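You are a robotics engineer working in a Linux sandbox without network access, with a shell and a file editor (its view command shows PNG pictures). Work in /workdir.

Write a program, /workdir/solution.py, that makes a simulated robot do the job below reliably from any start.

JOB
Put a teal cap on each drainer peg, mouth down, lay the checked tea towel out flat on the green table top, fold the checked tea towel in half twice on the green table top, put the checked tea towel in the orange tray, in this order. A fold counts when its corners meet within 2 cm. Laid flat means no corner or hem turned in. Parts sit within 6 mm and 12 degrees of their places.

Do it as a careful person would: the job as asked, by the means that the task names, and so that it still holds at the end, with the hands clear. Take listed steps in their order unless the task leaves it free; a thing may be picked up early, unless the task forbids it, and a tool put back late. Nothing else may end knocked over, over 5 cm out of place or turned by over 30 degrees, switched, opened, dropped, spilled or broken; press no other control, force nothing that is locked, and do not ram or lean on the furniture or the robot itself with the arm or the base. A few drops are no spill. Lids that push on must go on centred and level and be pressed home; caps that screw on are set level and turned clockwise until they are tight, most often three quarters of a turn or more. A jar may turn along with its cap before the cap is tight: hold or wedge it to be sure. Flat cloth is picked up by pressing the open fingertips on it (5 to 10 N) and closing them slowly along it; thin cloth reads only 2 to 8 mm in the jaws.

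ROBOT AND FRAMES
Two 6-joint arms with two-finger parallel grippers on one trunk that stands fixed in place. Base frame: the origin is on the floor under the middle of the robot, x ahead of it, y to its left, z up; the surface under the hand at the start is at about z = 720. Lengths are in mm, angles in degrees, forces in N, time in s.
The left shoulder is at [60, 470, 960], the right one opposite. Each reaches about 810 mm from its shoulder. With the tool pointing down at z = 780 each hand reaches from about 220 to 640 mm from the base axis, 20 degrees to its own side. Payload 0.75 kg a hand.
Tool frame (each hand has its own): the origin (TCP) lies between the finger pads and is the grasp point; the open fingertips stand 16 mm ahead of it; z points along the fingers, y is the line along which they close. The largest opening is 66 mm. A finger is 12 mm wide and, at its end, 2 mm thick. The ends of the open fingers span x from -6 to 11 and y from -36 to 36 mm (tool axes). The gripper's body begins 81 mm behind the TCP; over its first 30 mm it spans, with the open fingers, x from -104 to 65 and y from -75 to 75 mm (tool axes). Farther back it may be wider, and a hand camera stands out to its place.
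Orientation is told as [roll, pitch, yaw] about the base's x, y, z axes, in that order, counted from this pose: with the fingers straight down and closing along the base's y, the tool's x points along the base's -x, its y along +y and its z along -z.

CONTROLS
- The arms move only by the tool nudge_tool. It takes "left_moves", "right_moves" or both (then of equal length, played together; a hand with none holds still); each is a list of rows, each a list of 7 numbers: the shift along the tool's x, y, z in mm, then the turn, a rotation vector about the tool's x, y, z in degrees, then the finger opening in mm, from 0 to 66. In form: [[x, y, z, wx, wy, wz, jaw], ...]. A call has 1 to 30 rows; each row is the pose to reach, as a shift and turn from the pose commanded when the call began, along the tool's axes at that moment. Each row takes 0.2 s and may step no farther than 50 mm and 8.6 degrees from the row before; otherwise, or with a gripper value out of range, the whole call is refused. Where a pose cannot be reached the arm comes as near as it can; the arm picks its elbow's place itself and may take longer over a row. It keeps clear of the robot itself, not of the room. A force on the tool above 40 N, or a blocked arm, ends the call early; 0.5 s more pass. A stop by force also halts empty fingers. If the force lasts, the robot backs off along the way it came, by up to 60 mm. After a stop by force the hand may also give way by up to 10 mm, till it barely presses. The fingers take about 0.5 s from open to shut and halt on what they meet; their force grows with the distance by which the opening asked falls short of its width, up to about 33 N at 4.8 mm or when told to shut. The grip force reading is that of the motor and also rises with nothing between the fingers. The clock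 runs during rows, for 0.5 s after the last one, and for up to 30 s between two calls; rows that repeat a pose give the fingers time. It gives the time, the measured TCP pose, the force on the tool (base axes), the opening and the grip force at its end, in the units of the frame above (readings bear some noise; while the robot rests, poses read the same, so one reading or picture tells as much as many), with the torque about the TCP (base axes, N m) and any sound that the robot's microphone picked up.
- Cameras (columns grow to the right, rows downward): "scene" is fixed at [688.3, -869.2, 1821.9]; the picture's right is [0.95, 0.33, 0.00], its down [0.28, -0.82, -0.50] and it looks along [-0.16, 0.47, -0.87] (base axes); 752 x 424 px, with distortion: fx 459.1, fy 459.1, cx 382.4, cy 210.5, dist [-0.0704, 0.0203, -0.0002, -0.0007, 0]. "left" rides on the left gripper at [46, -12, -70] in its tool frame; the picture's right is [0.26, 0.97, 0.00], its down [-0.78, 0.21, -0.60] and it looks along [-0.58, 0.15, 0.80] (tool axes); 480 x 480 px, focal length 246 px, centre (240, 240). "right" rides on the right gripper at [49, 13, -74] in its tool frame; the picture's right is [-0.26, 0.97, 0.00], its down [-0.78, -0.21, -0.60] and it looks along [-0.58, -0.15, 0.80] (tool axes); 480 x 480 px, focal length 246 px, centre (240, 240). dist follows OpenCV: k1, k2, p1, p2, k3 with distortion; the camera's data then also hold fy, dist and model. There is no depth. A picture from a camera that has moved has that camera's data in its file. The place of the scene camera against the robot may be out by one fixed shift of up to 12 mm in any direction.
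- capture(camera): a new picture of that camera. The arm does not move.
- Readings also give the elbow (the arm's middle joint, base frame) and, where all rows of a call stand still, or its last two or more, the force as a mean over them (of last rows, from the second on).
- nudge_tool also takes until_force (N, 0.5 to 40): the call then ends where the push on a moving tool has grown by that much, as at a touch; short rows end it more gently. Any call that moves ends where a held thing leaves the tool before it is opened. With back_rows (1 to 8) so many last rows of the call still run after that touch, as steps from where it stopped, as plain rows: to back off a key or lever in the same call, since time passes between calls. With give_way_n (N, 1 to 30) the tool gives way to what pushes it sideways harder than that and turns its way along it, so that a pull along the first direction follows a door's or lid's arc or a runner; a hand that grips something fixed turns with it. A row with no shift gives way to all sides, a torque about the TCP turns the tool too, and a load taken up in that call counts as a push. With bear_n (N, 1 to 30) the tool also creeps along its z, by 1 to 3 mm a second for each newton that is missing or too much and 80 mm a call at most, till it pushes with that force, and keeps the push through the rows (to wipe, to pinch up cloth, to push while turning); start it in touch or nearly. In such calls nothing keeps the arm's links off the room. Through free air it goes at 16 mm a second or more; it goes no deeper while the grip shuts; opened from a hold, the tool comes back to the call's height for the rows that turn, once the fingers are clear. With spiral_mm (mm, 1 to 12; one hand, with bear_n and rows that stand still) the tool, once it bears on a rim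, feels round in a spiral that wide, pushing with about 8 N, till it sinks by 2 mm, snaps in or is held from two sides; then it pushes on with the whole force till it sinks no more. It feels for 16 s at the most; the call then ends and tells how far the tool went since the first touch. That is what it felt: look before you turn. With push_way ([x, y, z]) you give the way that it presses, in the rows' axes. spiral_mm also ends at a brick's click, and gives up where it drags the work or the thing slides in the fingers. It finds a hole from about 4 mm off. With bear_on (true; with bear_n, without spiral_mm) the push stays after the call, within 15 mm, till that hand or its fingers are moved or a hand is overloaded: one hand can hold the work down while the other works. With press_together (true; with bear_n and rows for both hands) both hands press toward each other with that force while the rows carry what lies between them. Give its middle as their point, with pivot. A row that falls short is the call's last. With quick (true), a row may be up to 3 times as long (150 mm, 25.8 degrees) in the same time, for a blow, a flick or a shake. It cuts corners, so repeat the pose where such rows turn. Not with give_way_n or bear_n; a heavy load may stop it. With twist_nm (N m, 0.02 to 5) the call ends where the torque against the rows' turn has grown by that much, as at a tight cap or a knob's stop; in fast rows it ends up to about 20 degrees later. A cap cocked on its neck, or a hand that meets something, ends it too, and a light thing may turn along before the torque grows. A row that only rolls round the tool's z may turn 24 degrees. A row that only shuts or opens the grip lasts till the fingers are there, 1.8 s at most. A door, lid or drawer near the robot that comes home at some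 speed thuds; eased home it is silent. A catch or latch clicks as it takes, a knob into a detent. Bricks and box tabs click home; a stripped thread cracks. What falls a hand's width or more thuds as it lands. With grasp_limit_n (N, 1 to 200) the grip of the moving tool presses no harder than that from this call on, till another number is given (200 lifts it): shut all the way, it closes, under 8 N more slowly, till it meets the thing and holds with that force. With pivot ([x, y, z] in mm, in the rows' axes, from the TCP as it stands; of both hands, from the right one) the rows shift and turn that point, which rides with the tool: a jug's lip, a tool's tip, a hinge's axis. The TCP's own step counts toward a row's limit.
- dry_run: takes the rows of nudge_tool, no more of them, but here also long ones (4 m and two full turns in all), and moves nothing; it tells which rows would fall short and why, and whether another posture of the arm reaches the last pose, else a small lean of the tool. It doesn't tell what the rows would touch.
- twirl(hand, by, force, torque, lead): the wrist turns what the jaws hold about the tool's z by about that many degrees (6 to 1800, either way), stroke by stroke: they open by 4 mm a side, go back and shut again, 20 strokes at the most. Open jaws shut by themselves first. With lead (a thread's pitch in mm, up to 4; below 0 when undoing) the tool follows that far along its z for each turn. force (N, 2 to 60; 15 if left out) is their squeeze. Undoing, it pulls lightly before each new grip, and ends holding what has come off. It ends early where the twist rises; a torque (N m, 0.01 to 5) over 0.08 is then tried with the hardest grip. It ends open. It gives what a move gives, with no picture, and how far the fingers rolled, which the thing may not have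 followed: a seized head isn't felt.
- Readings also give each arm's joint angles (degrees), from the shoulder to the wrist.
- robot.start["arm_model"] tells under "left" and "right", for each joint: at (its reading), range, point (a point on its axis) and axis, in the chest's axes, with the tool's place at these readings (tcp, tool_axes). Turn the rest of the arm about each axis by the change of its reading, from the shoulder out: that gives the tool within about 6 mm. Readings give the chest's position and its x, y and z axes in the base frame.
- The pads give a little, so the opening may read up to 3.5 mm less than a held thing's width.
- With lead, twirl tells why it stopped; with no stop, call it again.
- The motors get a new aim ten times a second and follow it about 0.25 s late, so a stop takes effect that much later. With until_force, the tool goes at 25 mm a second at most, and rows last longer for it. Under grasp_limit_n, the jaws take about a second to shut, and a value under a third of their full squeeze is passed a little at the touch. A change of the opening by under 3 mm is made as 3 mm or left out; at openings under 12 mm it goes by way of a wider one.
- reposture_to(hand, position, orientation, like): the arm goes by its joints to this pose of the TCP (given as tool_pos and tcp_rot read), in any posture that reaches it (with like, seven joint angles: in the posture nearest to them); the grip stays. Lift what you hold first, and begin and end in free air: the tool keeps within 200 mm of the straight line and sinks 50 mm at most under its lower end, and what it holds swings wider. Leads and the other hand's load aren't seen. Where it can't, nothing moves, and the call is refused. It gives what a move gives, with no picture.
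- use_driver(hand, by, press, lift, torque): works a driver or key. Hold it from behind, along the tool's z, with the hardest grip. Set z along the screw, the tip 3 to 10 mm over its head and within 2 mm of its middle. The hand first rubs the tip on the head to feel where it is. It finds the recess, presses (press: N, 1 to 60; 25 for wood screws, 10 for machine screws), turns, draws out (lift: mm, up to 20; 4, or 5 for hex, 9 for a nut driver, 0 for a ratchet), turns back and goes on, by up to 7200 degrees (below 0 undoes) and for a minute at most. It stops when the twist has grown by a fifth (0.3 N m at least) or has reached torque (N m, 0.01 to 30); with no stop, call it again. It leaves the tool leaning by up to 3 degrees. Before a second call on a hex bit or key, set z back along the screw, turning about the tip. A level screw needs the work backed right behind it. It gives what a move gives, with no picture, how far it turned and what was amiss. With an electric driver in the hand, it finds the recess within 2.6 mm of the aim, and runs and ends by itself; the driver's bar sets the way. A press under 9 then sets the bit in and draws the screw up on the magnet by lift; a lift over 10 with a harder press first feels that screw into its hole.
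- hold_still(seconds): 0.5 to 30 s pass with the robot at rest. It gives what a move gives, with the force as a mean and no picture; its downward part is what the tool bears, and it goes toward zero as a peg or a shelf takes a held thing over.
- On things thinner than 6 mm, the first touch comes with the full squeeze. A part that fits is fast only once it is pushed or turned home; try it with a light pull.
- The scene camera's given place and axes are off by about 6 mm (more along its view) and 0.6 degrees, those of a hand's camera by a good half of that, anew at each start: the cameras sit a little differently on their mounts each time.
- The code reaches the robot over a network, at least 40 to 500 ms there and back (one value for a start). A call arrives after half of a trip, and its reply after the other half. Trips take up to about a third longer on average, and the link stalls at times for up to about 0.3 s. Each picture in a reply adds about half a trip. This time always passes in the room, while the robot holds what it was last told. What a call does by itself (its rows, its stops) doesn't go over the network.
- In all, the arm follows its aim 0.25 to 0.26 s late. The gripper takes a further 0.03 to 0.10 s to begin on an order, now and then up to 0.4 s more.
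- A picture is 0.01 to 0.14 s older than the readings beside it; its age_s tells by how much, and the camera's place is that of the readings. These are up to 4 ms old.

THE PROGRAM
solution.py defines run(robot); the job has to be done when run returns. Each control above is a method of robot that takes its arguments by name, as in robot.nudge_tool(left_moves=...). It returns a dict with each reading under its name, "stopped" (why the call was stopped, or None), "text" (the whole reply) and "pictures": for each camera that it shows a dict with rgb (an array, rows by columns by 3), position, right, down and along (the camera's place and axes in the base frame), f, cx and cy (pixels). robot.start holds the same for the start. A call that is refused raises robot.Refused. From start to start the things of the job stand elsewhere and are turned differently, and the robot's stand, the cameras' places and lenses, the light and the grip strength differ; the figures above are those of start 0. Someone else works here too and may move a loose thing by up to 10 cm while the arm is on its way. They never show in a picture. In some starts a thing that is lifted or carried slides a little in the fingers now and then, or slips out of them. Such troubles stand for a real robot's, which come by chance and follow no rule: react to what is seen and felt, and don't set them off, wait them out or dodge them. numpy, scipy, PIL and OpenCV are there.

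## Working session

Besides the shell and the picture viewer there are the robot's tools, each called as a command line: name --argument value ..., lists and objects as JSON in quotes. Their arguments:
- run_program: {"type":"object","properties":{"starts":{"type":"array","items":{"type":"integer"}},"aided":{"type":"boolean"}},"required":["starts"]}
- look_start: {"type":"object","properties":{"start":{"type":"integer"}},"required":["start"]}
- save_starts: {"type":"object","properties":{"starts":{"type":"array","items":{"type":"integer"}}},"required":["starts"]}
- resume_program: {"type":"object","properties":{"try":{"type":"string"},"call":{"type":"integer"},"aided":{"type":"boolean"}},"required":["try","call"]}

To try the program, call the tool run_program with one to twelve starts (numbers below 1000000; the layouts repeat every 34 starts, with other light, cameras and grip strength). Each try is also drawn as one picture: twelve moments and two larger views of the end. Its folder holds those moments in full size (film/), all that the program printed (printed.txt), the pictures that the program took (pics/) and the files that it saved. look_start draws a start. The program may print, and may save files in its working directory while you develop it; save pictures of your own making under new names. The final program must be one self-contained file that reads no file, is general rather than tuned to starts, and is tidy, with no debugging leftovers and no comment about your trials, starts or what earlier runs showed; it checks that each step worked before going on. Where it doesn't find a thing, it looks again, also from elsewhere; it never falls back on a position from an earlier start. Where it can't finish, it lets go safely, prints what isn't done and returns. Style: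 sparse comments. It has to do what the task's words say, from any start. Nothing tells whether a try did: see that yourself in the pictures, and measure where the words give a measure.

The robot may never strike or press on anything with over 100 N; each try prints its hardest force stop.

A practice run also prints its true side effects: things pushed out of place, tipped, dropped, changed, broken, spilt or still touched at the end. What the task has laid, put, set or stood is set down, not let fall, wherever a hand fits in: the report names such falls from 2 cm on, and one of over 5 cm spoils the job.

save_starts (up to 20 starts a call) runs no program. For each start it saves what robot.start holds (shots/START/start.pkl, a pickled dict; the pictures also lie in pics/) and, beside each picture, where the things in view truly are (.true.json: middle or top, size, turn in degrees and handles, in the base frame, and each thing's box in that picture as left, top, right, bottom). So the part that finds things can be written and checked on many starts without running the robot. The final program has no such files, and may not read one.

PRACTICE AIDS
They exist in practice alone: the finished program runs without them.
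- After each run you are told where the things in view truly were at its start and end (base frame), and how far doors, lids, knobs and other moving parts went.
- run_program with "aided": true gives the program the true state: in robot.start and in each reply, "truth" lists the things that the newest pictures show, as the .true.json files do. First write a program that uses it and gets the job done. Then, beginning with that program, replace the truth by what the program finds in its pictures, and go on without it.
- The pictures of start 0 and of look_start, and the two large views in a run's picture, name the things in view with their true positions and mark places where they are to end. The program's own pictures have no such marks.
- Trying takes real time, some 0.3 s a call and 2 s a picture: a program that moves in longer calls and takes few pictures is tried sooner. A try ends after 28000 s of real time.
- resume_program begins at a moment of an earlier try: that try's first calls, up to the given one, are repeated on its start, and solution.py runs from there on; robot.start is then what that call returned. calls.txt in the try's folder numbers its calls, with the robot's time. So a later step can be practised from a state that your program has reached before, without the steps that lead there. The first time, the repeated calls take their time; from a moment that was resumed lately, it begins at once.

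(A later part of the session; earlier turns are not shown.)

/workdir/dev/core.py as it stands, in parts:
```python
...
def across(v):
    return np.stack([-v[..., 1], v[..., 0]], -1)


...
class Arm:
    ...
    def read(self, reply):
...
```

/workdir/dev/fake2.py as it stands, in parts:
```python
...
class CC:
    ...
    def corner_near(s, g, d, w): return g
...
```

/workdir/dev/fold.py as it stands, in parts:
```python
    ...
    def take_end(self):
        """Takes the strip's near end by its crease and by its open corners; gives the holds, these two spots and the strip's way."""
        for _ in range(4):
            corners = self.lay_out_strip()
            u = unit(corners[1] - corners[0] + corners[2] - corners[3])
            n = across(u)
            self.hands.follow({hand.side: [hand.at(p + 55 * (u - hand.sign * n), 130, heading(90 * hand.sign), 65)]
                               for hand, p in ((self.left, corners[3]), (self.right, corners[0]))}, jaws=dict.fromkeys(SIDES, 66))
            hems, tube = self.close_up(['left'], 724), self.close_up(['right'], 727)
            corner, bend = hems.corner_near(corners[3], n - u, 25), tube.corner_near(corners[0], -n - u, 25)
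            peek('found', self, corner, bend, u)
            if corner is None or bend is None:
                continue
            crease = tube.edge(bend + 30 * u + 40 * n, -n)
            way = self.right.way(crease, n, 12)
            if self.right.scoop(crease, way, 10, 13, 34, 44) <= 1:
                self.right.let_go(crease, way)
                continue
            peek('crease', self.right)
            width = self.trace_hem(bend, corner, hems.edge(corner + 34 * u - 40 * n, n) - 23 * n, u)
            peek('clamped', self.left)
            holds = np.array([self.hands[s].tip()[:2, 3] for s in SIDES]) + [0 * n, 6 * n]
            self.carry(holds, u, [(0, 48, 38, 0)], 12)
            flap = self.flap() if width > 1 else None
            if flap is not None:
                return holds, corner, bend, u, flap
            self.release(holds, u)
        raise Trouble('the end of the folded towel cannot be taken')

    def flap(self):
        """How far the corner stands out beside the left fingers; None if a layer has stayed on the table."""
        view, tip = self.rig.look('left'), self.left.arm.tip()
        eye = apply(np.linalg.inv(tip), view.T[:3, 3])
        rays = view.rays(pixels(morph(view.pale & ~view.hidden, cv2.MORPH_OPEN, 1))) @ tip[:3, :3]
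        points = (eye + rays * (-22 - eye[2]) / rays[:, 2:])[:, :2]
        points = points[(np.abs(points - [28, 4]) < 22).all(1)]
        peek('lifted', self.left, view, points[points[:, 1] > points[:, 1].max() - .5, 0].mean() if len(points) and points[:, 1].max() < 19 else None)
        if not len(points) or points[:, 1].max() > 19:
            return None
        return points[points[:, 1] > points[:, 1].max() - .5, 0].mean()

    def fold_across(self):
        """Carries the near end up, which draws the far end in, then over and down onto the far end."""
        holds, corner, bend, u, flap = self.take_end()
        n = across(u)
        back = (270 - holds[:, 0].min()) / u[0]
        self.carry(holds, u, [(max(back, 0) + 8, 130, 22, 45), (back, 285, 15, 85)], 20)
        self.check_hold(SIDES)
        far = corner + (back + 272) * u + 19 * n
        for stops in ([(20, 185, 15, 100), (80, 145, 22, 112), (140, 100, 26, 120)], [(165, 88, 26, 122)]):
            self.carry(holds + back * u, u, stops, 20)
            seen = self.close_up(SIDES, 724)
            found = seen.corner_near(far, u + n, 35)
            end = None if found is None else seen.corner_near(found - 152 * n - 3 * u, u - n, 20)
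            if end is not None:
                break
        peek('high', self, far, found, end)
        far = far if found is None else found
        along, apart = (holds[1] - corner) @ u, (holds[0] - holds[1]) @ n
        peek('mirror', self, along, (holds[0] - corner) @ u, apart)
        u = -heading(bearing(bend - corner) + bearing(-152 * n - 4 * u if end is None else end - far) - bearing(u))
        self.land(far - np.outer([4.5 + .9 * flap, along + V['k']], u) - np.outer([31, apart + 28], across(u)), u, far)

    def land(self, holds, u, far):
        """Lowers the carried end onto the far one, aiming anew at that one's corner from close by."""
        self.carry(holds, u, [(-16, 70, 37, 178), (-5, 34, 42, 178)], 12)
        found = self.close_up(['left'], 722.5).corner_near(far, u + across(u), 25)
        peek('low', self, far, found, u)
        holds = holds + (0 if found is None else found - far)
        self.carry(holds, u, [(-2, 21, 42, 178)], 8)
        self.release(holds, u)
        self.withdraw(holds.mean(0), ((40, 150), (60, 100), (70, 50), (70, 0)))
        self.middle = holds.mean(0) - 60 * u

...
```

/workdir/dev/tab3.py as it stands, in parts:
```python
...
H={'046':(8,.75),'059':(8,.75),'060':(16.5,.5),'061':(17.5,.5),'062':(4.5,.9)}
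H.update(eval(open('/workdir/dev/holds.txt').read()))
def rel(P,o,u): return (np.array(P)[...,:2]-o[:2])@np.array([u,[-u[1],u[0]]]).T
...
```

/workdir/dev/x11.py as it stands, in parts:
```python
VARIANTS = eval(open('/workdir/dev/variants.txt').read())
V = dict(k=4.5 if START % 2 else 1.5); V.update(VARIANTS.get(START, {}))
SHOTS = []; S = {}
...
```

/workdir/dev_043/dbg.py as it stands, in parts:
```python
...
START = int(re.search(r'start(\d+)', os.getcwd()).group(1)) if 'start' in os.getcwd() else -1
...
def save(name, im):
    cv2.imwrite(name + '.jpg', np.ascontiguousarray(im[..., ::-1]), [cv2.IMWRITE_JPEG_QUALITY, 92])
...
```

```bash
cd /workdir && ls runs/062_start241 | head; cat show2.sh; grep -h "lead\|clamped" runs/06[012]_start*/log.txt | paste - - | awk '{$1=$1};1' | cut -c1-150; python3 - <<'E'
from PIL import Image
import glob
ims=[Image.open(glob.glob('/workdir/runs/062_start%d/**/strip*.png'%s,recursive=True)[0]) for s in (241,240,238)]
print([i.size for i in ims])
W=240*9
o=Image.new('RGB',(W-480,720))
for k,i in enumerate(ims): o.paste(i.crop((480,0,W+480,240)),(0,240*k))
o.save('/workdir/v/m.png')
E
```

```text
c024.jpg
c037.jpg
c041.jpg
c045.jpg
c049.jpg
c068.jpg
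c072.jpg
c076.jpg
c089.jpg
c101.jpg
#!/bin/bash
# show2.sh RUN pattern : one line a start with the matching log lines
cd /workdir; for d in $(ls -d runs/$1_start* | sort -V); do echo -n "${d##*start}: "; grep -h -- "$2" $d/log.txt | sed "s/\.0\b//g; s/, /,/g; s/  */ /g; s/'//g; s/open [0-9.]* //" | cut -c1-${3:-170} | tr '\n' '|'; echo; done
lead [[0, 0, 2], [-1, -1, 1], [-1, -3, -3]] [[6, -1, 19], [13, -6, 23]] clamped [[8, 1, 21], [18, -4, 32]] 2.6
lead [[2, 0, 1], [1, 0, -1], [-3, 0, -3]] [[7, -1, 23], [17, -5, 28]] clamped [[9, 2, 22], [20, -3, 31]] 2.6
lead [[0, -1, 0], [-2, 0, -1], [-4, -3, -3]] [[5, -2, 19], [15, -7, 24]] clamped [[7, -2, 20], [19, -7, 30]] 2.3
lead [[1, 0, 0], [-1, 0, 0], [-4, -2, -3]] [[4, 0, 17], [12, -5, 22]] clamped [[5, 1, 21], [17, -3, 30]] 2.6
lead [[0, -1, 1], [0, -1, 0], [-5, -2, -2]] [[8, 0, 21], [17, -5, 27]] clamped [[8, 2, 21], [21, -2, 31]] 2.5
lead [[1, 0, 0], [0, 0, 0], [-1, 0, -2]] [[2, -2, 14], [9, -5, 21]] clamped [[3, -4, 21], [13, -5, 29]] 2.4
lead [[0, -1, 1], [-1, 0, 0], [-6, -4, -2]] [[4, -4, 19], [15, -10, 24]] clamped [[7, -2, 21], [20, -7, 28]] 2.3
lead [[1, -1, 0], [0, 1, -1], [-2, -1, -3]] [[8, -1, 21], [18, -6, 27]] clamped [[10, 4, 20], [23, -2, 30]] 2.4
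lead [[2, -2, 3], [0, 0, 1], [-7, -3, -3]] [[5, 0, 18], [16, -4, 24]] clamped [[10, 0, 23], [23, -4, 34]] 2.4
lead [[0, 0, 1], [0, 0, 1], [-2, -1, -3]] [[1, -5, 13], [12, -6, 20]] clamped [[1, -6, 22], [16, -5, 28]] 2.5
lead [[1, -1, 3], [-1, 1, 1], [-4, -4, -2]] [[5, 1, 19], [14, -2, 23]] clamped [[7, 1, 22], [18, -3, 33]] 2.2
lead [[0, -2, 1], [0, -2, 1], [-3, 0, -2]] [[3, -3, 15], [12, -5, 22]] clamped [[6, -4, 23], [18, -5, 31]] 2.4
lead [[4, -1, 2], [3, 1, 1], [-5, 0, -3]] [[4, -4, 16], [15, -9, 24]] clamped [[8, -1, 22], [20, -6, 32]] 2.4
lead [[0, -1, 1], [1, 1, 0], [-6, -5, -3]] [[6, -2, 18], [16, -7, 26]] clamped [[9, 0, 21], [22, -4, 30]] 3.0
lead [[0, 0, 1], [-3, 1, -1], [-2, -2, -3]] [[4, 1, 20], [14, -5, 22]] clamped [[5, 1, 23], [16, -6, 29]] 2.5
clamped [[13, 1, 28], [26, -3, 33]] 2.4 lead [[1, -1, 1], [0, 0, -1], [-3, -1, -3]] [[6, 1, 20], [19, -4, 27]]
clamped [[8, 2, 24], [24, -2, 32]] 2.8 lead [[1, -1, 4], [-1, 1, 0], [-1, -1, -3]] [[7, -1, 18], [17, -3, 25]]
clamped [[9, 1, 22], [21, -3, 32]] 2.5 lead [[0, 1, 0], [-2, 3, -1], [-4, -5, -2]] [[6, -4, 22], [17, -8, 27]]
clamped [[9, -1, 22], [22, -5, 31]] 2.9 lead [[0, -1, 2], [-1, 1, 0], [-3, -2, -2]] [[7, 0, 20], [19, -5, 26]]
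clamped [[12, 3, 23], [25, -2, 31]] 2.7 lead [[0, -1, 2], [-1, 0, 1], [-5, -4, -2]] [[7, -1, 21], [16, -5, 26]]
clamped [[9, 1, 22], [22, -4, 32]] 2.6 lead [[1, -1, 2], [-1, 0, 1], [-3, -2, -2]] [[9, 2, 20], [17, -1, 27]]
clamped [[11, 3, 22], [23, 0, 33]] 2.5 lead [[-1, 0, 0], [-3, 0, -1], [-2, -3, -2]] [[2, -3, 16], [14, -7, 21]]
clamped [[8, 1, 18], [20, -6, 27]] 2.6 lead [[0, -1, 0], [0, -1, 0], [-1, 2, -3]] [[0, -3, 16], [9, -7, 21]]
clamped [[1, -4, 23], [14, -6, 31]] 2.4 lead [[3, -1, 2], [-1, -1, 1], [-5, -2, -2]] [[8, 0, 18], [16, -7, 26]]
clamped [[13, 2, 23], [25, -4, 31]] 3.0 lead [[-1, 1, 2], [0, 0, 0], [-2, -1, -2]] [[5, 1, 18], [14, -2, 24]]
clamped [[7, 2, 22], [19, -2, 34]] 2.3 lead [[0, -1, 1], [-1, 1, 0], [-2, -1, -2]] [[6, 1, 18], [13, -5, 23]]
clamped [[7, 1, 18], [17, -4, 30]] 2.4 lead [[1, 0, 0], [-2, -1, -1], [-5, -3, -3]] [[5, 0, 18], [15, -6, 24]]
clamped [[7, 1, 21], [19, -6, 31]] 2.6 lead [[0, 0, 1], [-2, 0, -1], [-1, -2, -2]] [[17, 2, 26], [22, 0, 29]]
clamped [[16, 2, 27], [29, 1, 33]] 2.8 lead [[-1, 0, 2], [-3, 1, 0], [-3, -5, -2]] [[57, -4, 37], [58, -9, 38]]
clamped [[44, -1, 30], [50, -7, 30]] 2.3 lead [[-1, -1, 1], [0, 1, 0], [-2, 0, -2]] [[0, -3, 15], [11, -7, 20]]
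clamped [[1, -5, 22], [14, -7, 28]] 2.6 lead [[0, -1, 3], [-1, 0, 2], [-3, -1, -2]] [[3, -3, 16], [14, -7, 22]]
clamped [[7, -2, 21], [19, -7, 32]] 2.6 lead [[0, 1, 0], [0, -1, 0], [-3, -1, -2]] [[7, 1, 21], [17, -3, 28]]
clamped [[9, 4, 19], [22, -1, 33]] 2.4 lead [[-1, 0, 1], [-1, 0, 1], [-3, -2, -2]] [[7, -1, 20], [16, -6, 26]]
clamped [[10, 1, 25], [23, -5, 32]] 2.8 lead [[1, -1, 2], [0, 0, 0], [-2, -1, -2]] [[1, -4, 16], [10, -8, 21]]
clamped [[3, -4, 24], [16, -7, 31]] 2.3 lead [[0, -1, 1], [1, 0, 0], [-3, -1, -2]] [[1, -1, 17], [12, -3, 23]]
clamped [[3, 0, 22], [16, -1, 31]] 2.6Traceback (most recent call last):
  File "<stdin>", line 3, in <module>
IndexError: list index out of range
```

View /workdir/v/m.png

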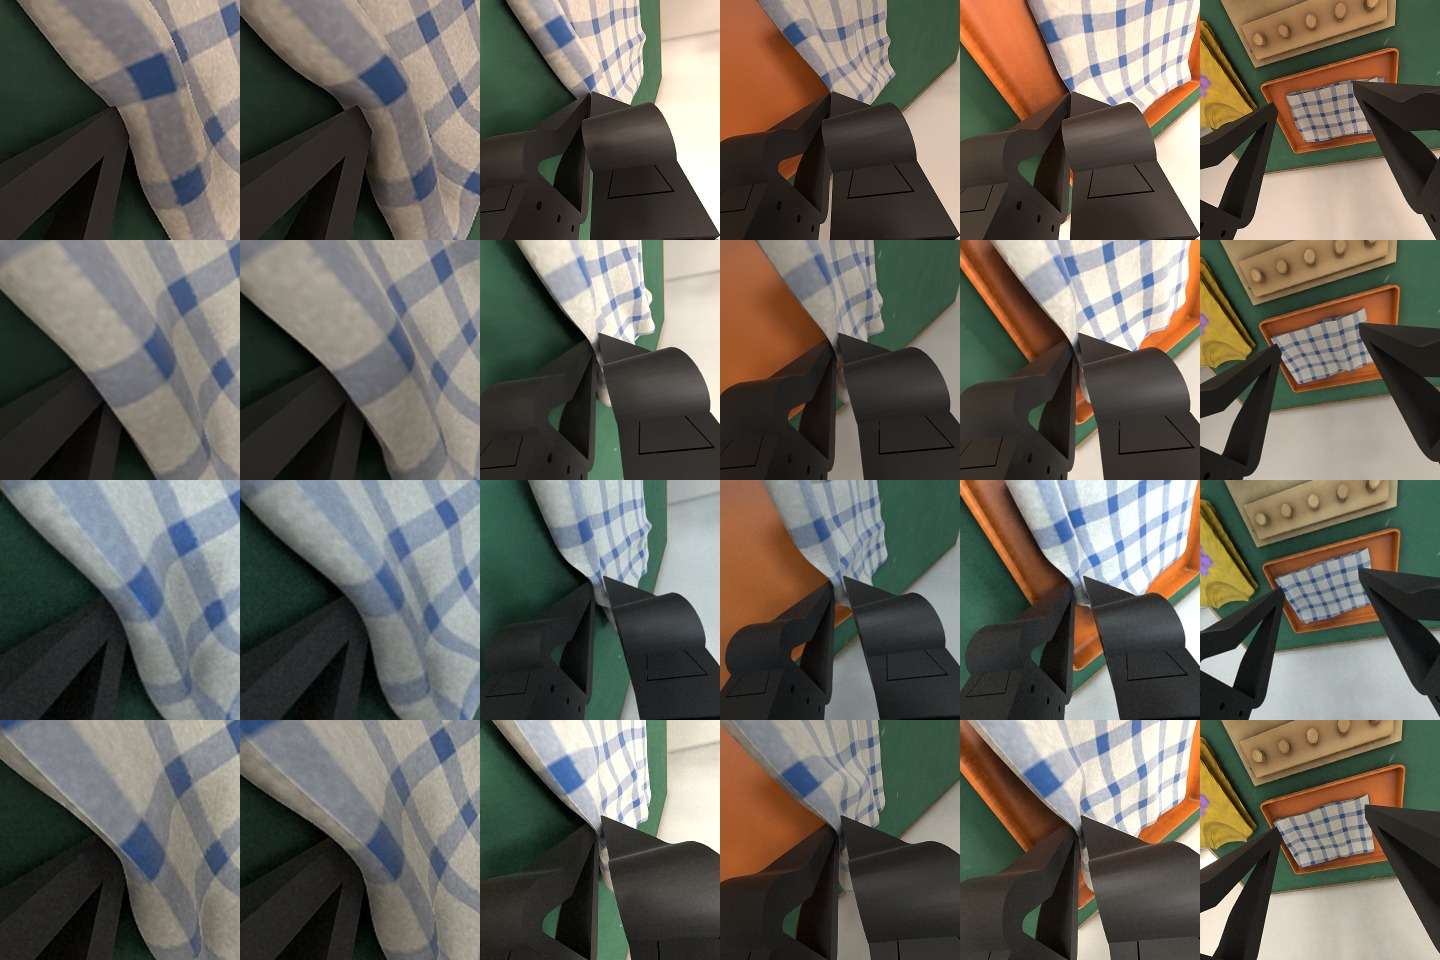

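```bash
cd /workdir && find runs/062_start241 -name 'strip*'; python3 - <<'E'
from PIL import Image
import glob
ims=[Image.open(glob.glob('/workdir/runs/062_start%d/strip*'%s)[0]) for s in (241,240,238)]
print([i.size for i in ims])
o=Image.new('RGB',(240*8,720))
for k,i in enumerate(ims): o.paste(i.crop((480,0,2400,240)),(0,240*k))
o.save('/workdir/v/m.png')
E
```

```text
runs/062_start241/strip.jpg
[(3120, 240), (4560, 240), (4560, 240)]
```

View /workdir/v/m.png

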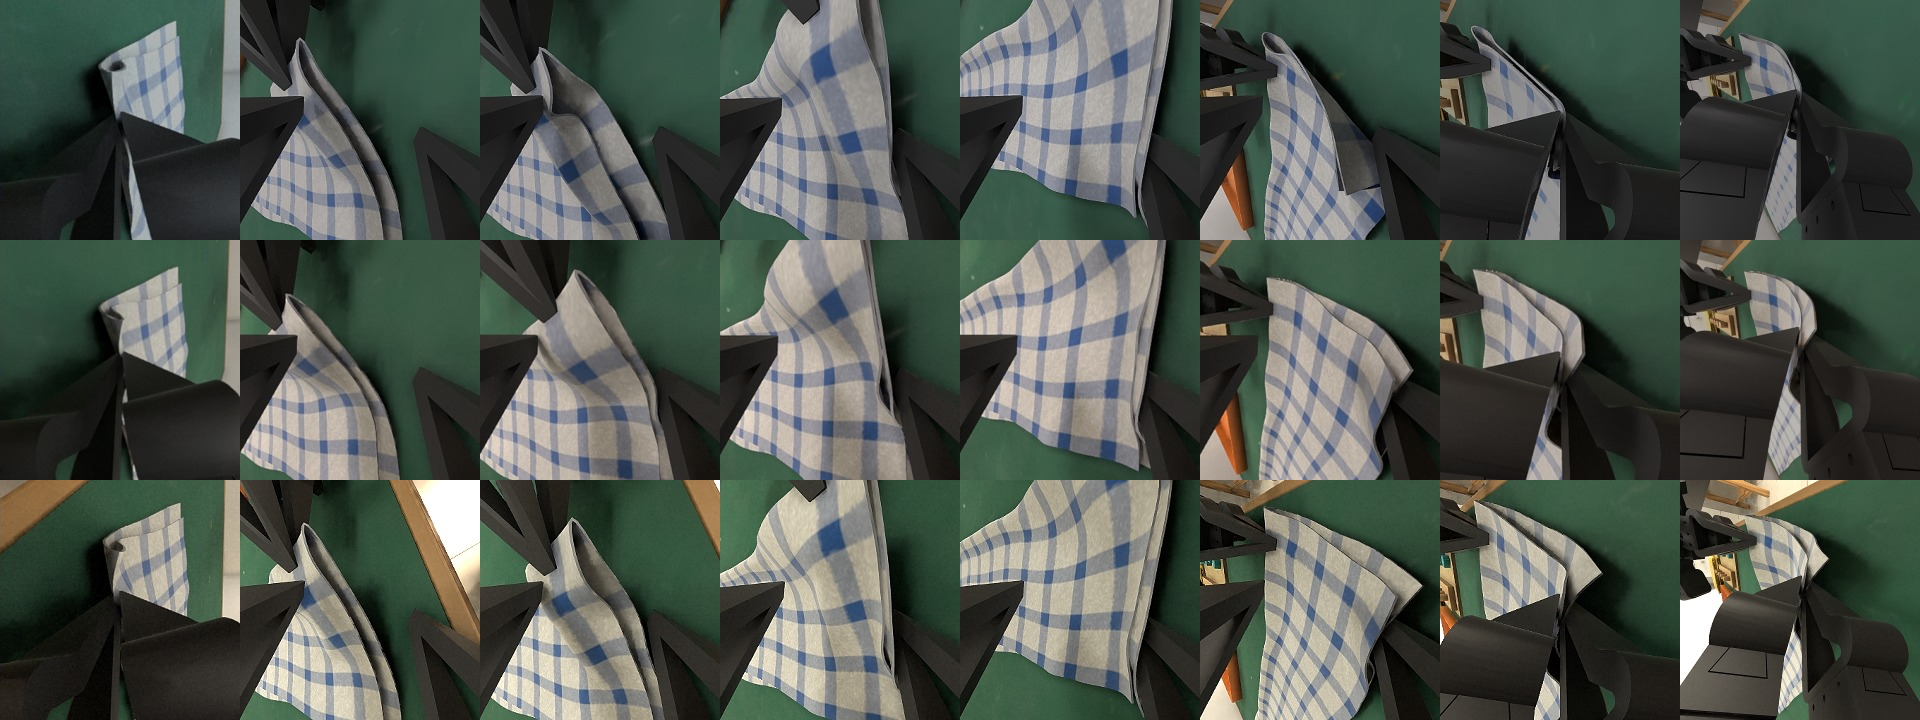

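```bash
cd /workdir && python3 - <<'E'
p='dev/fold.py'; s=open(p).read()
s=s.replace("self.land(far - np.outer([4.5 + .9 * flap, along + V['k']], u) - np.outer([31, apart + 28], across(u)), u, far)",
"self.land(far - np.outer([6.3 + .8 * flap, along - 1], u) - np.outer([30, apart + 28], across(u)), u, far)")
s=s.replace("found = seen.corner_near(far, u + n, 35)","found = seen.corner_near(far, u + n, 50)")
s=s.replace("corner_near(far, u + across(u), 25)","corner_near(far, u + across(u), 35)")
s=s.replace("""            flap = self.flap() if width > 1 else None
            if flap is not None:
""","""            flap = self.flap() if width > 1 else 0
            if flap > 18:
""")
s=s.replace("""left fingers; None if a layer has stayed""","""left fingers; 0 if a layer has stayed""")
s=s.replace("""points[:, 1].max() > 19:
            return None""","""points[:, 1].max() > 19:
            return 0""")
open(p,'w').write(s)
p='dev/x11.py'; s=open(p).read()
s=s.replace("V = dict(k=4.5 if START % 2 else 1.5)","V = dict(k=-1)")
open(p,'w').write(s)
open('dev/holds.txt','w').write("{'063':(6.3,.8)}")
E
./b.sh x11.py; OMP_NUM_THREADS=1 python3 dev/fake2.py 040_start1 8 2>&1 | tail -5
```

```text
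fast joint right [ 53.  26. 113.  77.  17.  -7.] [ 54.  28. 115. 109.  16. -35.]
t 103.59999999999997
t 160.0999999999999
left [ 10.  -9.  49.   1.  23. -66.] [ 54.  63. 133. 158.  90. 159.]
right [ -15.   13.   47.  -10.   16. -107.] [ 58.  66. 118. 156.  92. 142.]
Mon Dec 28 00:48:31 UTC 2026
```

run_program --starts '[248,249,250,251,252,253,254,255,256,257,258,259]' --aided true

```text
start 248: the program ran to its end; ended at 335 s after 207 calls; force stops 0; side effects: none; picture: runs/063_start248/film.png
truly, at the start (base frame, mm): teal bottle cap middle [335.0, -518.0, 734.0], turned -90.0 degrees; teal bottle cap middle [325.0, -459.0, 734.0], turned -40.0 degrees; teal bottle cap middle [335.0, -400.0, 734.0], turned 10.0 degrees; teal bottle cap middle [325.0, -341.0, 734.0], turned 60.0 degrees; teal bottle cap middle [335.0, -282.0, 734.0], turned 110.0 degrees; checked tea towel middle [441.0, 204.0, 719.0], its own corners [[227.0, 19.0, 700.0], [678.0, 69.0, 722.0], [656.0, 384.0, 721.0], [233.0, 333.0, 673.0]], 100% lying open; green table top top [548.0, -200.0, 720.0], turned -90.0 degrees; orange tray top [613.0, -400.0, 724.0], turned 0.0 degrees; draining board middle [378.0, -400.0, 724.0], turned 0.0 degrees; cap drainer middle [420.0, -400.0, 746.0], turned 0.0 degrees; folded yellow t-shirt middle [471.0, -688.0, 751.0], turned -89.0 degrees; orange tray middle [613.0, -400.0, 735.0], turned 0.0 degrees; folded yellow t-shirt middle [469.0, -685.0, 730.0], turned -91.0 degrees
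truly, at the end (base frame, mm): teal bottle cap middle [335.0, -518.0, 734.0], turned -90.0 degrees; teal bottle cap middle [325.0, -459.0, 734.0], turned -40.0 degrees; teal bottle cap middle [335.0, -400.0, 734.0], turned 10.0 degrees; teal bottle cap middle [325.0, -341.0, 734.0], turned 60.0 degrees; teal bottle cap middle [335.0, -282.0, 734.0], turned 110.0 degrees; checked tea towel middle [616.0, -424.0, 728.0], its own corners [[540.0, -308.0, 726.0], [536.0, -319.0, 728.0], [531.0, -319.0, 729.0], [541.0, -321.0, 725.0]], 26% lying open; green table top top [548.0, -200.0, 720.0], turned -90.0 degrees; orange tray top [613.0, -400.0, 724.0], turned 0.0 degrees; cap drainer middle [420.0, -400.0, 746.0], turned 0.0 degrees; orange tray middle [613.0, -400.0, 735.0], turned 0.0 degrees; draining board middle [378.0, -400.0, 724.0], turned 0.0 degrees; folded yellow t-shirt middle [471.0, -688.0, 751.0], turned -89.0 degrees; folded yellow t-shirt middle [469.0, -685.0, 730.0], turned -91.0 degrees
The job is done.

start 249: the program ran to its end; ended at 354 s after 198 calls; force stops 0; side effects: none; picture: runs/063_start249/film.png
truly, at the start (base frame, mm): teal bottle cap middle [335.0, -518.0, 734.0], turned -90.0 degrees; teal bottle cap middle [325.0, -459.0, 734.0], turned -40.0 degrees; teal bottle cap middle [335.0, -400.0, 734.0], turned 10.0 degrees; teal bottle cap middle [325.0, -341.0, 734.0], turned 60.0 degrees; teal bottle cap middle [335.0, -282.0, 734.0], turned 110.0 degrees; checked tea towel middle [497.0, 168.0, 721.0], its own corners [[245.0, 26.0, 721.0], [706.0, -8.0, 722.0], [741.0, 306.0, 721.0], [280.0, 340.0, 721.0]], 100% lying open; green table top top [548.0, -200.0, 720.0], turned -90.0 degrees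; orange tray top [613.0, -400.0, 724.0], turned 0.0 degrees; draining board middle [378.0, -400.0, 724.0], turned 0.0 degrees; cap drainer middle [420.0, -400.0, 746.0], turned 0.0 degrees
truly, at the end (base frame, mm): teal bottle cap middle [335.0, -518.0, 734.0], turned -90.0 degrees; teal bottle cap middle [325.0, -459.0, 734.0], turned -40.0 degrees; teal bottle cap middle [335.0, -400.0, 734.0], turned 10.0 degrees; teal bottle cap middle [325.0, -341.0, 734.0], turned 60.0 degrees; teal bottle cap middle [335.0, -282.0, 734.0], turned 110.0 degrees; checked tea towel middle [610.0, -424.0, 728.0], its own corners [[542.0, -303.0, 726.0], [539.0, -313.0, 728.0], [535.0, -313.0, 729.0], [540.0, -317.0, 725.0]], 27% lying open; green table top top [548.0, -200.0, 720.0], turned -90.0 degrees; orange tray top [613.0, -400.0, 724.0], turned 0.0 degrees; cap drainer middle [420.0, -400.0, 746.0], turned 0.0 degrees; orange tray middle [613.0, -400.0, 735.0], turned 0.0 degrees; draining board middle [378.0, -400.0, 724.0], turned 0.0 degrees; folded yellow t-shirt middle [471.0, -688.0, 751.0], turned -89.0 degrees; folded yellow t-shirt middle [469.0, -685.0, 730.0], turned -91.0 degrees
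The job is done.

start 250: the program ran to its end; ended at 384 s after 225 calls; force stops 0; side effects: none; picture: runs/063_start250/film.png
truly, at the start (base frame, mm): teal bottle cap middle [335.0, -518.0, 734.0], turned -90.0 degrees; teal bottle cap middle [325.0, -459.0, 734.0], turned -40.0 degrees; teal bottle cap middle [335.0, -400.0, 734.0], turned 10.0 degrees; teal bottle cap middle [325.0, -341.0, 734.0], turned 60.0 degrees; teal bottle cap middle [335.0, -282.0, 734.0], turned 110.0 degrees; checked tea towel middle [426.0, 154.0, 718.0], its own corners [[233.0, 44.0, 637.0], [609.0, -48.0, 722.0], [684.0, 260.0, 721.0], [233.0, 351.0, 712.0]], 97% lying open; green table top top [548.0, -200.0, 720.0], turned -90.0 degrees; orange tray top [613.0, -400.0, 724.0], turned 0.0 degrees; cap drainer middle [420.0, -400.0, 746.0], turned 0.0 degrees; draining board middle [378.0, -400.0, 724.0], turned 0.0 degrees; folded yellow t-shirt middle [471.0, -688.0, 751.0], turned -89.0 degrees; folded yellow t-shirt middle [469.0, -685.0, 730.0], turned -91.0 degrees; orange tray middle [613.0, -400.0, 735.0], turned 0.0 degrees
truly, at the end (base frame, mm): teal bottle cap middle [335.0, -518.0, 734.0], turned -90.0 degrees; teal bottle cap middle [325.0, -459.0, 734.0], turned -40.0 degrees; teal bottle cap middle [335.0, -400.0, 734.0], turned 10.0 degrees; teal bottle cap middle [325.0, -341.0, 734.0], turned 60.0 degrees; teal bottle cap middle [335.0, -282.0, 734.0], turned 110.0 degrees; checked tea towel middle [616.0, -418.0, 729.0], its own corners [[554.0, -289.0, 726.0], [550.0, -311.0, 727.0], [544.0, -309.0, 729.0], [551.0, -302.0, 725.0]], 27% lying open; green table top top [548.0, -200.0, 720.0], turned -90.0 degrees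; orange tray top [613.0, -400.0, 724.0], turned 0.0 degrees; cap drainer middle [420.0, -400.0, 746.0], turned 0.0 degrees; orange tray middle [613.0, -400.0, 735.0], turned 0.0 degrees; draining board middle [378.0, -400.0, 724.0], turned 0.0 degrees; folded yellow t-shirt middle [471.0, -688.0, 751.0], turned -89.0 degrees; folded yellow t-shirt middle [469.0, -685.0, 730.0], turned -91.0 degrees
The job is done.

start 251: the program ran to its end; ended at 427 s after 210 calls; force stops 0; side effects: none; picture: runs/063_start251/film.png
truly, at the start (base frame, mm): teal bottle cap middle [285.0, -518.0, 734.0], turned -90.0 degrees; teal bottle cap middle [275.0, -459.0, 734.0], turned -40.0 degrees; teal bottle cap middle [285.0, -400.0, 734.0], turned 10.0 degrees; teal bottle cap middle [275.0, -341.0, 734.0], turned 60.0 degrees; teal bottle cap middle [285.0, -282.0, 734.0], turned 110.0 degrees; checked tea towel middle [387.0, 165.0, 719.0], its own corners [[179.0, -12.0, 688.0], [619.0, 20.0, 722.0], [609.0, 337.0, 721.0], [185.0, 303.0, 674.0]], 99% lying open; green table top top [498.0, -200.0, 720.0], turned -90.0 degrees; orange tray top [563.0, -400.0, 724.0], turned 0.0 degrees; cap drainer middle [370.0, -400.0, 746.0], turned 0.0 degrees; draining board middle [328.0, -400.0, 724.0], turned 0.0 degrees; orange tray middle [563.0, -400.0, 735.0], turned 0.0 degrees; folded yellow t-shirt middle [421.0, -688.0, 751.0], turned -89.0 degrees; folded yellow t-shirt middle [419.0, -685.0, 730.0], turned -91.0 degrees
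truly, at the end (base frame, mm): teal bottle cap middle [285.0, -518.0, 734.0], turned -90.0 degrees; teal bottle cap middle [275.0, -459.0, 734.0], turned -40.0 degrees; teal bottle cap middle [285.0, -400.0, 734.0], turned 10.0 degrees; teal bottle cap middle [275.0, -341.0, 734.0], turned 60.0 degrees; teal bottle cap middle [285.0, -282.0, 734.0], turned 110.0 degrees; checked tea towel middle [563.0, -409.0, 728.0], its own corners [[485.0, -294.0, 726.0], [482.0, -306.0, 728.0], [476.0, -306.0, 729.0], [486.0, -305.0, 725.0]], 27% lying open; green table top top [498.0, -200.0, 720.0], turned -90.0 degrees; orange tray top [563.0, -400.0, 724.0], turned 0.0 degrees; cap drainer middle [370.0, -400.0, 746.0], turned 0.0 degrees; orange tray middle [563.0, -400.0, 735.0], turned 0.0 degrees; draining board middle [328.0, -400.0, 724.0], turned 0.0 degrees; folded yellow t-shirt middle [421.0, -688.0, 751.0], turned -89.0 degrees; folded yellow t-shirt middle [419.0, -685.0, 730.0], turned -91.0 degrees
The job is done.

start 252: the program ran to its end; ended at 351 s after 209 calls; force stops 0; side effects: none; picture: runs/063_start252/film.png
truly, at the start (base frame, mm): teal bottle cap middle [335.0, -518.0, 734.0], turned -90.0 degrees; teal bottle cap middle [325.0, -459.0, 734.0], turned -40.0 degrees; teal bottle cap middle [335.0, -400.0, 734.0], turned 10.0 degrees; teal bottle cap middle [325.0, -341.0, 734.0], turned 60.0 degrees; teal bottle cap middle [335.0, -282.0, 734.0], turned 110.0 degrees; checked tea towel middle [478.0, 176.0, 721.0], its own corners [[266.0, -20.0, 721.0], [723.0, 53.0, 722.0], [684.0, 367.0, 721.0], [228.0, 294.0, 715.0]], 100% lying open; green table top top [548.0, -200.0, 720.0], turned -90.0 degrees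; orange tray top [613.0, -400.0, 724.0], turned 0.0 degrees; cap drainer middle [420.0, -400.0, 746.0], turned 0.0 degrees; draining board middle [378.0, -400.0, 724.0], turned 0.0 degrees; folded yellow t-shirt middle [471.0, -688.0, 751.0], turned -89.0 degrees; folded yellow t-shirt middle [469.0, -685.0, 730.0], turned -91.0 degrees; orange tray middle [613.0, -400.0, 735.0], turned 0.0 degrees
truly, at the end (base frame, mm): teal bottle cap middle [335.0, -518.0, 734.0], turned -90.0 degrees; teal bottle cap middle [325.0, -459.0, 734.0], turned -40.0 degrees; teal bottle cap middle [335.0, -400.0, 734.0], turned 10.0 degrees; teal bottle cap middle [325.0, -341.0, 734.0], turned 60.0 degrees; teal bottle cap middle [335.0, -282.0, 734.0], turned 110.0 degrees; checked tea towel middle [621.0, -407.0, 729.0], its own corners [[548.0, -285.0, 725.0], [546.0, -309.0, 728.0], [546.0, -297.0, 729.0], [541.0, -302.0, 725.0]], 26% lying open; green table top top [548.0, -200.0, 720.0], turned -90.0 degrees; orange tray top [613.0, -400.0, 724.0], turned 0.0 degrees; cap drainer middle [420.0, -400.0, 746.0], turned 0.0 degrees; orange tray middle [613.0, -400.0, 735.0], turned 0.0 degrees; draining board middle [378.0, -400.0, 724.0], turned 0.0 degrees; folded yellow t-shirt middle [471.0, -688.0, 751.0], turned -89.0 degrees; folded yellow t-shirt middle [469.0, -685.0, 730.0], turned -91.0 degrees
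The job is done.

start 253: the program ran to its end; ended at 335 s after 204 calls; force stops 0; side effects: none; picture: runs/063_start253/film.png
truly, at the start (base frame, mm): teal bottle cap middle [285.0, -468.0, 734.0], turned -90.0 degrees; teal bottle cap middle [275.0, -409.0, 734.0], turned -40.0 degrees; teal bottle cap middle [285.0, -350.0, 734.0], turned 10.0 degrees; teal bottle cap middle [275.0, -291.0, 734.0], turned 60.0 degrees; teal bottle cap middle [285.0, -232.0, 734.0], turned 110.0 degrees; checked tea towel middle [468.0, 193.0, 721.0], its own corners [[240.0, 15.0, 721.0], [701.0, 50.0, 722.0], [689.0, 366.0, 721.0], [228.0, 331.0, 721.0]], 100% lying open; green table top top [498.0, -150.0, 720.0], turned -90.0 degrees; orange tray top [563.0, -350.0, 724.0], turned 0.0 degrees; cap drainer middle [370.0, -350.0, 746.0], turned 0.0 degrees; draining board middle [328.0, -350.0, 724.0], turned 0.0 degrees; orange tray middle [563.0, -350.0, 735.0], turned 0.0 degrees; folded yellow t-shirt middle [421.0, -638.0, 751.0], turned -89.0 degrees; folded yellow t-shirt middle [419.0, -635.0, 730.0], turned -91.0 degrees
truly, at the end (base frame, mm): teal bottle cap middle [285.0, -468.0, 734.0], turned -90.0 degrees; teal bottle cap middle [275.0, -409.0, 734.0], turned -40.0 degrees; teal bottle cap middle [285.0, -350.0, 734.0], turned 10.0 degrees; teal bottle cap middle [275.0, -291.0, 734.0], turned 60.0 degrees; teal bottle cap middle [285.0, -232.0, 734.0], turned 110.0 degrees; checked tea towel middle [564.0, -370.0, 729.0], its own corners [[485.0, -256.0, 726.0], [482.0, -269.0, 728.0], [475.0, -266.0, 729.0], [484.0, -271.0, 725.0]], 26% lying open; green table top top [498.0, -150.0, 720.0], turned -90.0 degrees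; orange tray top [563.0, -350.0, 724.0], turned 0.0 degrees; cap drainer middle [370.0, -350.0, 746.0], turned 0.0 degrees; orange tray middle [563.0, -350.0, 735.0], turned 0.0 degrees; draining board middle [328.0, -350.0, 724.0], turned 0.0 degrees; folded yellow t-shirt middle [421.0, -638.0, 751.0], turned -89.0 degrees; folded yellow t-shirt middle [419.0, -635.0, 730.0], turned -91.0 degrees; door lever middle [139.0, 772.0, 1021.0], turned to -0.0 degrees (shut 0.0, open 40.0)
truly, parts that move: door lever turns from 0 (shut) to 40 (open) degrees: -0 at the start, -0 to -0 on the way, -0 at the end
The job is done.

start 254: the program ran to its end; ended at 338 s after 214 calls; force stops 0; side effects: none; picture: runs/063_start254/film.png
truly, at the start (base frame, mm): teal bottle cap middle [335.0, -518.0, 734.0], turned -90.0 degrees; teal bottle cap middle [325.0, -459.0, 734.0], turned -40.0 degrees; teal bottle cap middle [335.0, -400.0, 734.0], turned 10.0 degrees; teal bottle cap middle [325.0, -341.0, 734.0], turned 60.0 degrees; teal bottle cap middle [335.0, -282.0, 734.0], turned 110.0 degrees; checked tea towel middle [445.0, 167.0, 719.0], its own corners [[227.0, 90.0, 647.0], [604.0, -55.0, 722.0], [715.0, 241.0, 721.0], [275.0, 386.0, 721.0]], 100% lying open; green table top top [548.0, -200.0, 720.0], turned -90.0 degrees; orange tray top [613.0, -400.0, 724.0], turned 0.0 degrees; cap drainer middle [420.0, -400.0, 746.0], turned 0.0 degrees; draining board middle [378.0, -400.0, 724.0], turned 0.0 degrees; orange tray middle [613.0, -400.0, 735.0], turned 0.0 degrees; folded yellow t-shirt middle [471.0, -688.0, 751.0], turned -89.0 degrees; folded yellow t-shirt middle [469.0, -685.0, 730.0], turned -91.0 degrees
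truly, at the end (base frame, mm): teal bottle cap middle [335.0, -518.0, 734.0], turned -90.0 degrees; teal bottle cap middle [325.0, -459.0, 734.0], turned -40.0 degrees; teal bottle cap middle [335.0, -400.0, 734.0], turned 10.0 degrees; teal bottle cap middle [325.0, -341.0, 734.0], turned 60.0 degrees; teal bottle cap middle [335.0, -282.0, 734.0], turned 110.0 degrees; checked tea towel middle [611.0, -415.0, 728.0], its own corners [[537.0, -298.0, 726.0], [535.0, -310.0, 728.0], [532.0, -309.0, 730.0], [537.0, -308.0, 725.0]], 27% lying open; green table top top [548.0, -200.0, 720.0], turned -90.0 degrees; orange tray top [612.0, -407.0, 724.0], turned -1.0 degrees; cap drainer middle [420.0, -400.0, 746.0], turned 0.0 degrees; orange tray middle [612.0, -407.0, 735.0], turned -1.0 degrees; draining board middle [378.0, -400.0, 724.0], turned 0.0 degrees; folded yellow t-shirt middle [471.0, -688.0, 751.0], turned -89.0 degrees; door lever middle [189.0, 722.0, 1021.0], turned to -0.0 degrees (shut 0.0, open 40.0); folded yellow t-shirt middle [469.0, -685.0, 730.0], turned -91.0 degrees
truly, parts that move: door lever turns from 0 (shut) to 40 (open) degrees: -0 at the start, -0 to -0 on the way, -0 at the end
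The job is done.

start 255: the program ran to its end; ended at 315 s after 202 calls; force stops 0; side effects: none; picture: runs/063_start255/film.png
truly, at the start (base frame, mm): teal bottle cap middle [335.0, -518.0, 734.0], turned -90.0 degrees; teal bottle cap middle [325.0, -459.0, 734.0], turned -40.0 degrees; teal bottle cap middle [335.0, -400.0, 734.0], turned 10.0 degrees; teal bottle cap middle [325.0, -341.0, 734.0], turned 60.0 degrees; teal bottle cap middle [335.0, -282.0, 734.0], turned 110.0 degrees; checked tea towel middle [503.0, 141.0, 721.0], its own corners [[272.0, -33.0, 721.0], [734.0, -6.0, 722.0], [727.0, 311.0, 721.0], [265.0, 283.0, 721.0]], 100% lying open; green table top top [548.0, -200.0, 720.0], turned -90.0 degrees; orange tray top [613.0, -400.0, 724.0], turned 0.0 degrees; cap drainer middle [420.0, -400.0, 746.0], turned 0.0 degrees; draining board middle [378.0, -400.0, 724.0], turned 0.0 degrees; folded yellow t-shirt middle [471.0, -688.0, 751.0], turned -89.0 degrees; folded yellow t-shirt middle [469.0, -685.0, 730.0], turned -91.0 degrees; orange tray middle [613.0, -400.0, 735.0], turned 0.0 degrees
truly, at the end (base frame, mm): teal bottle cap middle [335.0, -518.0, 734.0], turned -90.0 degrees; teal bottle cap middle [325.0, -459.0, 734.0], turned -40.0 degrees; teal bottle cap middle [335.0, -400.0, 734.0], turned 10.0 degrees; teal bottle cap middle [325.0, -341.0, 734.0], turned 60.0 degrees; teal bottle cap middle [335.0, -282.0, 734.0], turned 110.0 degrees; checked tea towel middle [614.0, -424.0, 728.0], its own corners [[541.0, -306.0, 726.0], [539.0, -316.0, 728.0], [532.0, -316.0, 729.0], [540.0, -319.0, 725.0]], 26% lying open; green table top top [548.0, -200.0, 720.0], turned -90.0 degrees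; orange tray top [613.0, -400.0, 724.0], turned 0.0 degrees; cap drainer middle [420.0, -400.0, 746.0], turned 0.0 degrees; orange tray middle [613.0, -400.0, 735.0], turned 0.0 degrees; draining board middle [378.0, -400.0, 724.0], turned 0.0 degrees; folded yellow t-shirt middle [471.0, -688.0, 751.0], turned -89.0 degrees; folded yellow t-shirt middle [469.0, -685.0, 730.0], turned -91.0 degrees
The job is done.

start 256: the program ran to its end; ended at 317 s after 201 calls; force stops 0; side effects: none; picture: runs/063_start256/film.png
truly, at the start (base frame, mm): teal bottle cap middle [335.0, -518.0, 734.0], turned -90.0 degrees; teal bottle cap middle [325.0, -459.0, 734.0], turned -40.0 degrees; teal bottle cap middle [335.0, -400.0, 734.0], turned 10.0 degrees; teal bottle cap middle [325.0, -341.0, 734.0], turned 60.0 degrees; teal bottle cap middle [335.0, -282.0, 734.0], turned 110.0 degrees; checked tea towel middle [450.0, 125.0, 720.0], its own corners [[223.0, -17.0, 681.0], [660.0, -51.0, 722.0], [694.0, 263.0, 721.0], [234.0, 296.0, 717.0]], 100% lying open; green table top top [548.0, -200.0, 720.0], turned -90.0 degrees; orange tray top [613.0, -400.0, 724.0], turned 0.0 degrees; cap drainer middle [420.0, -400.0, 746.0], turned 0.0 degrees; draining board middle [378.0, -400.0, 724.0], turned 0.0 degrees; orange tray middle [613.0, -400.0, 735.0], turned 0.0 degrees; folded yellow t-shirt middle [471.0, -688.0, 751.0], turned -89.0 degrees; folded yellow t-shirt middle [469.0, -685.0, 730.0], turned -91.0 degrees
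truly, at the end (base frame, mm): teal bottle cap middle [335.0, -518.0, 734.0], turned -90.0 degrees; teal bottle cap middle [325.0, -459.0, 734.0], turned -40.0 degrees; teal bottle cap middle [335.0, -400.0, 734.0], turned 10.0 degrees; teal bottle cap middle [325.0, -341.0, 734.0], turned 60.0 degrees; teal bottle cap middle [335.0, -282.0, 734.0], turned 110.0 degrees; checked tea towel middle [613.0, -409.0, 728.0], its own corners [[535.0, -292.0, 726.0], [541.0, -303.0, 728.0], [535.0, -302.0, 730.0], [536.0, -303.0, 725.0]], 26% lying open; green table top top [548.0, -200.0, 720.0], turned -90.0 degrees; orange tray top [613.0, -400.0, 724.0], turned 0.0 degrees; cap drainer middle [420.0, -400.0, 746.0], turned 0.0 degrees; orange tray middle [613.0, -400.0, 735.0], turned 0.0 degrees; draining board middle [378.0, -400.0, 724.0], turned 0.0 degrees; folded yellow t-shirt middle [471.0, -688.0, 751.0], turned -89.0 degrees; door lever middle [189.0, 722.0, 1021.0], turned to -0.0 degrees (shut 0.0, open 40.0); folded yellow t-shirt middle [469.0, -685.0, 730.0], turned -91.0 degrees
truly, parts that move: door lever turns from 0 (shut) to 40 (open) degrees: -0 at the start, -0 to -0 on the way, -0 at the end
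The job is done.

start 257: the program ran to its end; ended at 361 s after 193 calls; force stops 0; side effects: none; picture: runs/063_start257/film.png
truly, at the start (base frame, mm): teal bottle cap middle [335.0, -518.0, 734.0], turned -90.0 degrees; teal bottle cap middle [325.0, -459.0, 734.0], turned -40.0 degrees; teal bottle cap middle [335.0, -400.0, 734.0], turned 10.0 degrees; teal bottle cap middle [325.0, -341.0, 734.0], turned 60.0 degrees; teal bottle cap middle [335.0, -282.0, 734.0], turned 110.0 degrees; checked tea towel middle [497.0, 201.0, 721.0], its own corners [[252.0, 48.0, 721.0], [714.0, 34.0, 722.0], [735.0, 350.0, 721.0], [273.0, 364.0, 721.0]], 100% lying open; green table top top [548.0, -200.0, 720.0], turned -90.0 degrees; orange tray top [613.0, -400.0, 724.0], turned 0.0 degrees; cap drainer middle [420.0, -400.0, 746.0], turned 0.0 degrees; draining board middle [378.0, -400.0, 724.0], turned 0.0 degrees; folded yellow t-shirt middle [471.0, -688.0, 751.0], turned -89.0 degrees; folded yellow t-shirt middle [469.0, -685.0, 730.0], turned -91.0 degrees; orange tray middle [613.0, -400.0, 735.0], turned 0.0 degrees
truly, at the end (base frame, mm): teal bottle cap middle [335.0, -518.0, 734.0], turned -90.0 degrees; teal bottle cap middle [325.0, -459.0, 734.0], turned -40.0 degrees; teal bottle cap middle [335.0, -400.0, 734.0], turned 10.0 degrees; teal bottle cap middle [325.0, -341.0, 734.0], turned 60.0 degrees; teal bottle cap middle [335.0, -282.0, 734.0], turned 110.0 degrees; checked tea towel middle [616.0, -404.0, 728.0], its own corners [[540.0, -289.0, 726.0], [538.0, -301.0, 728.0], [532.0, -300.0, 730.0], [538.0, -303.0, 725.0]], 26% lying open; green table top top [548.0, -200.0, 720.0], turned -90.0 degrees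; orange tray top [613.0, -400.0, 724.0], turned 0.0 degrees; cap drainer middle [420.0, -400.0, 746.0], turned 0.0 degrees; orange tray middle [613.0, -400.0, 735.0], turned 0.0 degrees; draining board middle [378.0, -400.0, 724.0], turned 0.0 degrees; folded yellow t-shirt middle [471.0, -688.0, 751.0], turned -89.0 degrees; folded yellow t-shirt middle [469.0, -685.0, 730.0], turned -91.0 degrees
The job is done.

start 258: the program ran to its end; ended at 318 s after 200 calls; force stops 0; side effects: none; picture: runs/063_start258/film.png
truly, at the start (base frame, mm): teal bottle cap middle [285.0, -468.0, 734.0], turned -90.0 degrees; teal bottle cap middle [275.0, -409.0, 734.0], turned -40.0 degrees; teal bottle cap middle [285.0, -350.0, 734.0], turned 10.0 degrees; teal bottle cap middle [275.0, -291.0, 734.0], turned 60.0 degrees; teal bottle cap middle [285.0, -232.0, 734.0], turned 110.0 degrees; checked tea towel middle [430.0, 263.0, 721.0], its own corners [[213.0, 72.0, 721.0], [671.0, 134.0, 722.0], [641.0, 449.0, 721.0], [183.0, 387.0, 718.0]], 100% lying open; green table top top [498.0, -150.0, 720.0], turned -90.0 degrees; orange tray top [563.0, -350.0, 724.0], turned 0.0 degrees; cap drainer middle [370.0, -350.0, 746.0], turned 0.0 degrees; draining board middle [328.0, -350.0, 724.0], turned 0.0 degrees; orange tray middle [563.0, -350.0, 735.0], turned 0.0 degrees; folded yellow t-shirt middle [421.0, -638.0, 751.0], turned -89.0 degrees; folded yellow t-shirt middle [419.0, -635.0, 730.0], turned -91.0 degrees
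truly, at the end (base frame, mm): teal bottle cap middle [285.0, -468.0, 734.0], turned -90.0 degrees; teal bottle cap middle [275.0, -409.0, 734.0], turned -40.0 degrees; teal bottle cap middle [285.0, -350.0, 734.0], turned 10.0 degrees; teal bottle cap middle [275.0, -291.0, 734.0], turned 60.0 degrees; teal bottle cap middle [285.0, -232.0, 734.0], turned 110.0 degrees; checked tea towel middle [563.0, -363.0, 729.0], its own corners [[494.0, -238.0, 726.0], [491.0, -260.0, 728.0], [486.0, -255.0, 729.0], [492.0, -253.0, 725.0]], 27% lying open; green table top top [498.0, -150.0, 720.0], turned -90.0 degrees; orange tray top [563.0, -350.0, 724.0], turned 0.0 degrees; cap drainer middle [370.0, -350.0, 746.0], turned 0.0 degrees; orange tray middle [563.0, -350.0, 735.0], turned 0.0 degrees; draining board middle [328.0, -350.0, 724.0], turned 0.0 degrees; folded yellow t-shirt middle [421.0, -638.0, 751.0], turned -89.0 degrees; folded yellow t-shirt middle [419.0, -635.0, 730.0], turned -91.0 degrees
The job is done.

start 259: the program ran to its end; ended at 342 s after 195 calls; force stops 0; side effects: none; picture: runs/063_start259/film.png
truly, at the start (base frame, mm): teal bottle cap middle [285.0, -468.0, 734.0], turned -90.0 degrees; teal bottle cap middle [275.0, -409.0, 734.0], turned -40.0 degrees; teal bottle cap middle [285.0, -350.0, 734.0], turned 10.0 degrees; teal bottle cap middle [275.0, -291.0, 734.0], turned 60.0 degrees; teal bottle cap middle [285.0, -232.0, 734.0], turned 110.0 degrees; checked tea towel middle [434.0, 226.0, 721.0], its own corners [[205.0, 49.0, 721.0], [667.0, 82.0, 722.0], [656.0, 398.0, 721.0], [195.0, 364.0, 721.0]], 100% lying open; green table top top [498.0, -150.0, 720.0], turned -90.0 degrees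; orange tray top [563.0, -350.0, 724.0], turned 0.0 degrees; cap drainer middle [370.0, -350.0, 746.0], turned 0.0 degrees; draining board middle [328.0, -350.0, 724.0], turned 0.0 degrees; orange tray middle [563.0, -350.0, 735.0], turned 0.0 degrees; folded yellow t-shirt middle [421.0, -638.0, 751.0], turned -89.0 degrees; folded yellow t-shirt middle [419.0, -635.0, 730.0], turned -91.0 degrees
truly, at the end (base frame, mm): teal bottle cap middle [285.0, -468.0, 734.0], turned -90.0 degrees; teal bottle cap middle [275.0, -409.0, 734.0], turned -40.0 degrees; teal bottle cap middle [285.0, -350.0, 734.0], turned 10.0 degrees; teal bottle cap middle [275.0, -291.0, 734.0], turned 60.0 degrees; teal bottle cap middle [285.0, -232.0, 734.0], turned 110.0 degrees; checked tea towel middle [561.0, -361.0, 728.0], its own corners [[489.0, -235.0, 725.0], [484.0, -262.0, 728.0], [480.0, -258.0, 729.0], [489.0, -252.0, 725.0]], 27% lying open; green table top top [498.0, -150.0, 720.0], turned -90.0 degrees; orange tray top [563.0, -350.0, 724.0], turned 0.0 degrees; cap drainer middle [370.0, -350.0, 746.0], turned 0.0 degrees; orange tray middle [563.0, -350.0, 735.0], turned 0.0 degrees; draining board middle [328.0, -350.0, 724.0], turned 0.0 degrees; folded yellow t-shirt middle [421.0, -638.0, 751.0], turned -89.0 degrees; folded yellow t-shirt middle [419.0, -635.0, 730.0], turned -91.0 degrees; door lever middle [139.0, 772.0, 1021.0], turned to -0.0 degrees (shut 0.0, open 40.0)
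truly, parts that move: door lever turns from 0 (shut) to 40 (open) degrees: -0 at the start, -0 to -0 on the way, -0 at the end
The job is done.
```

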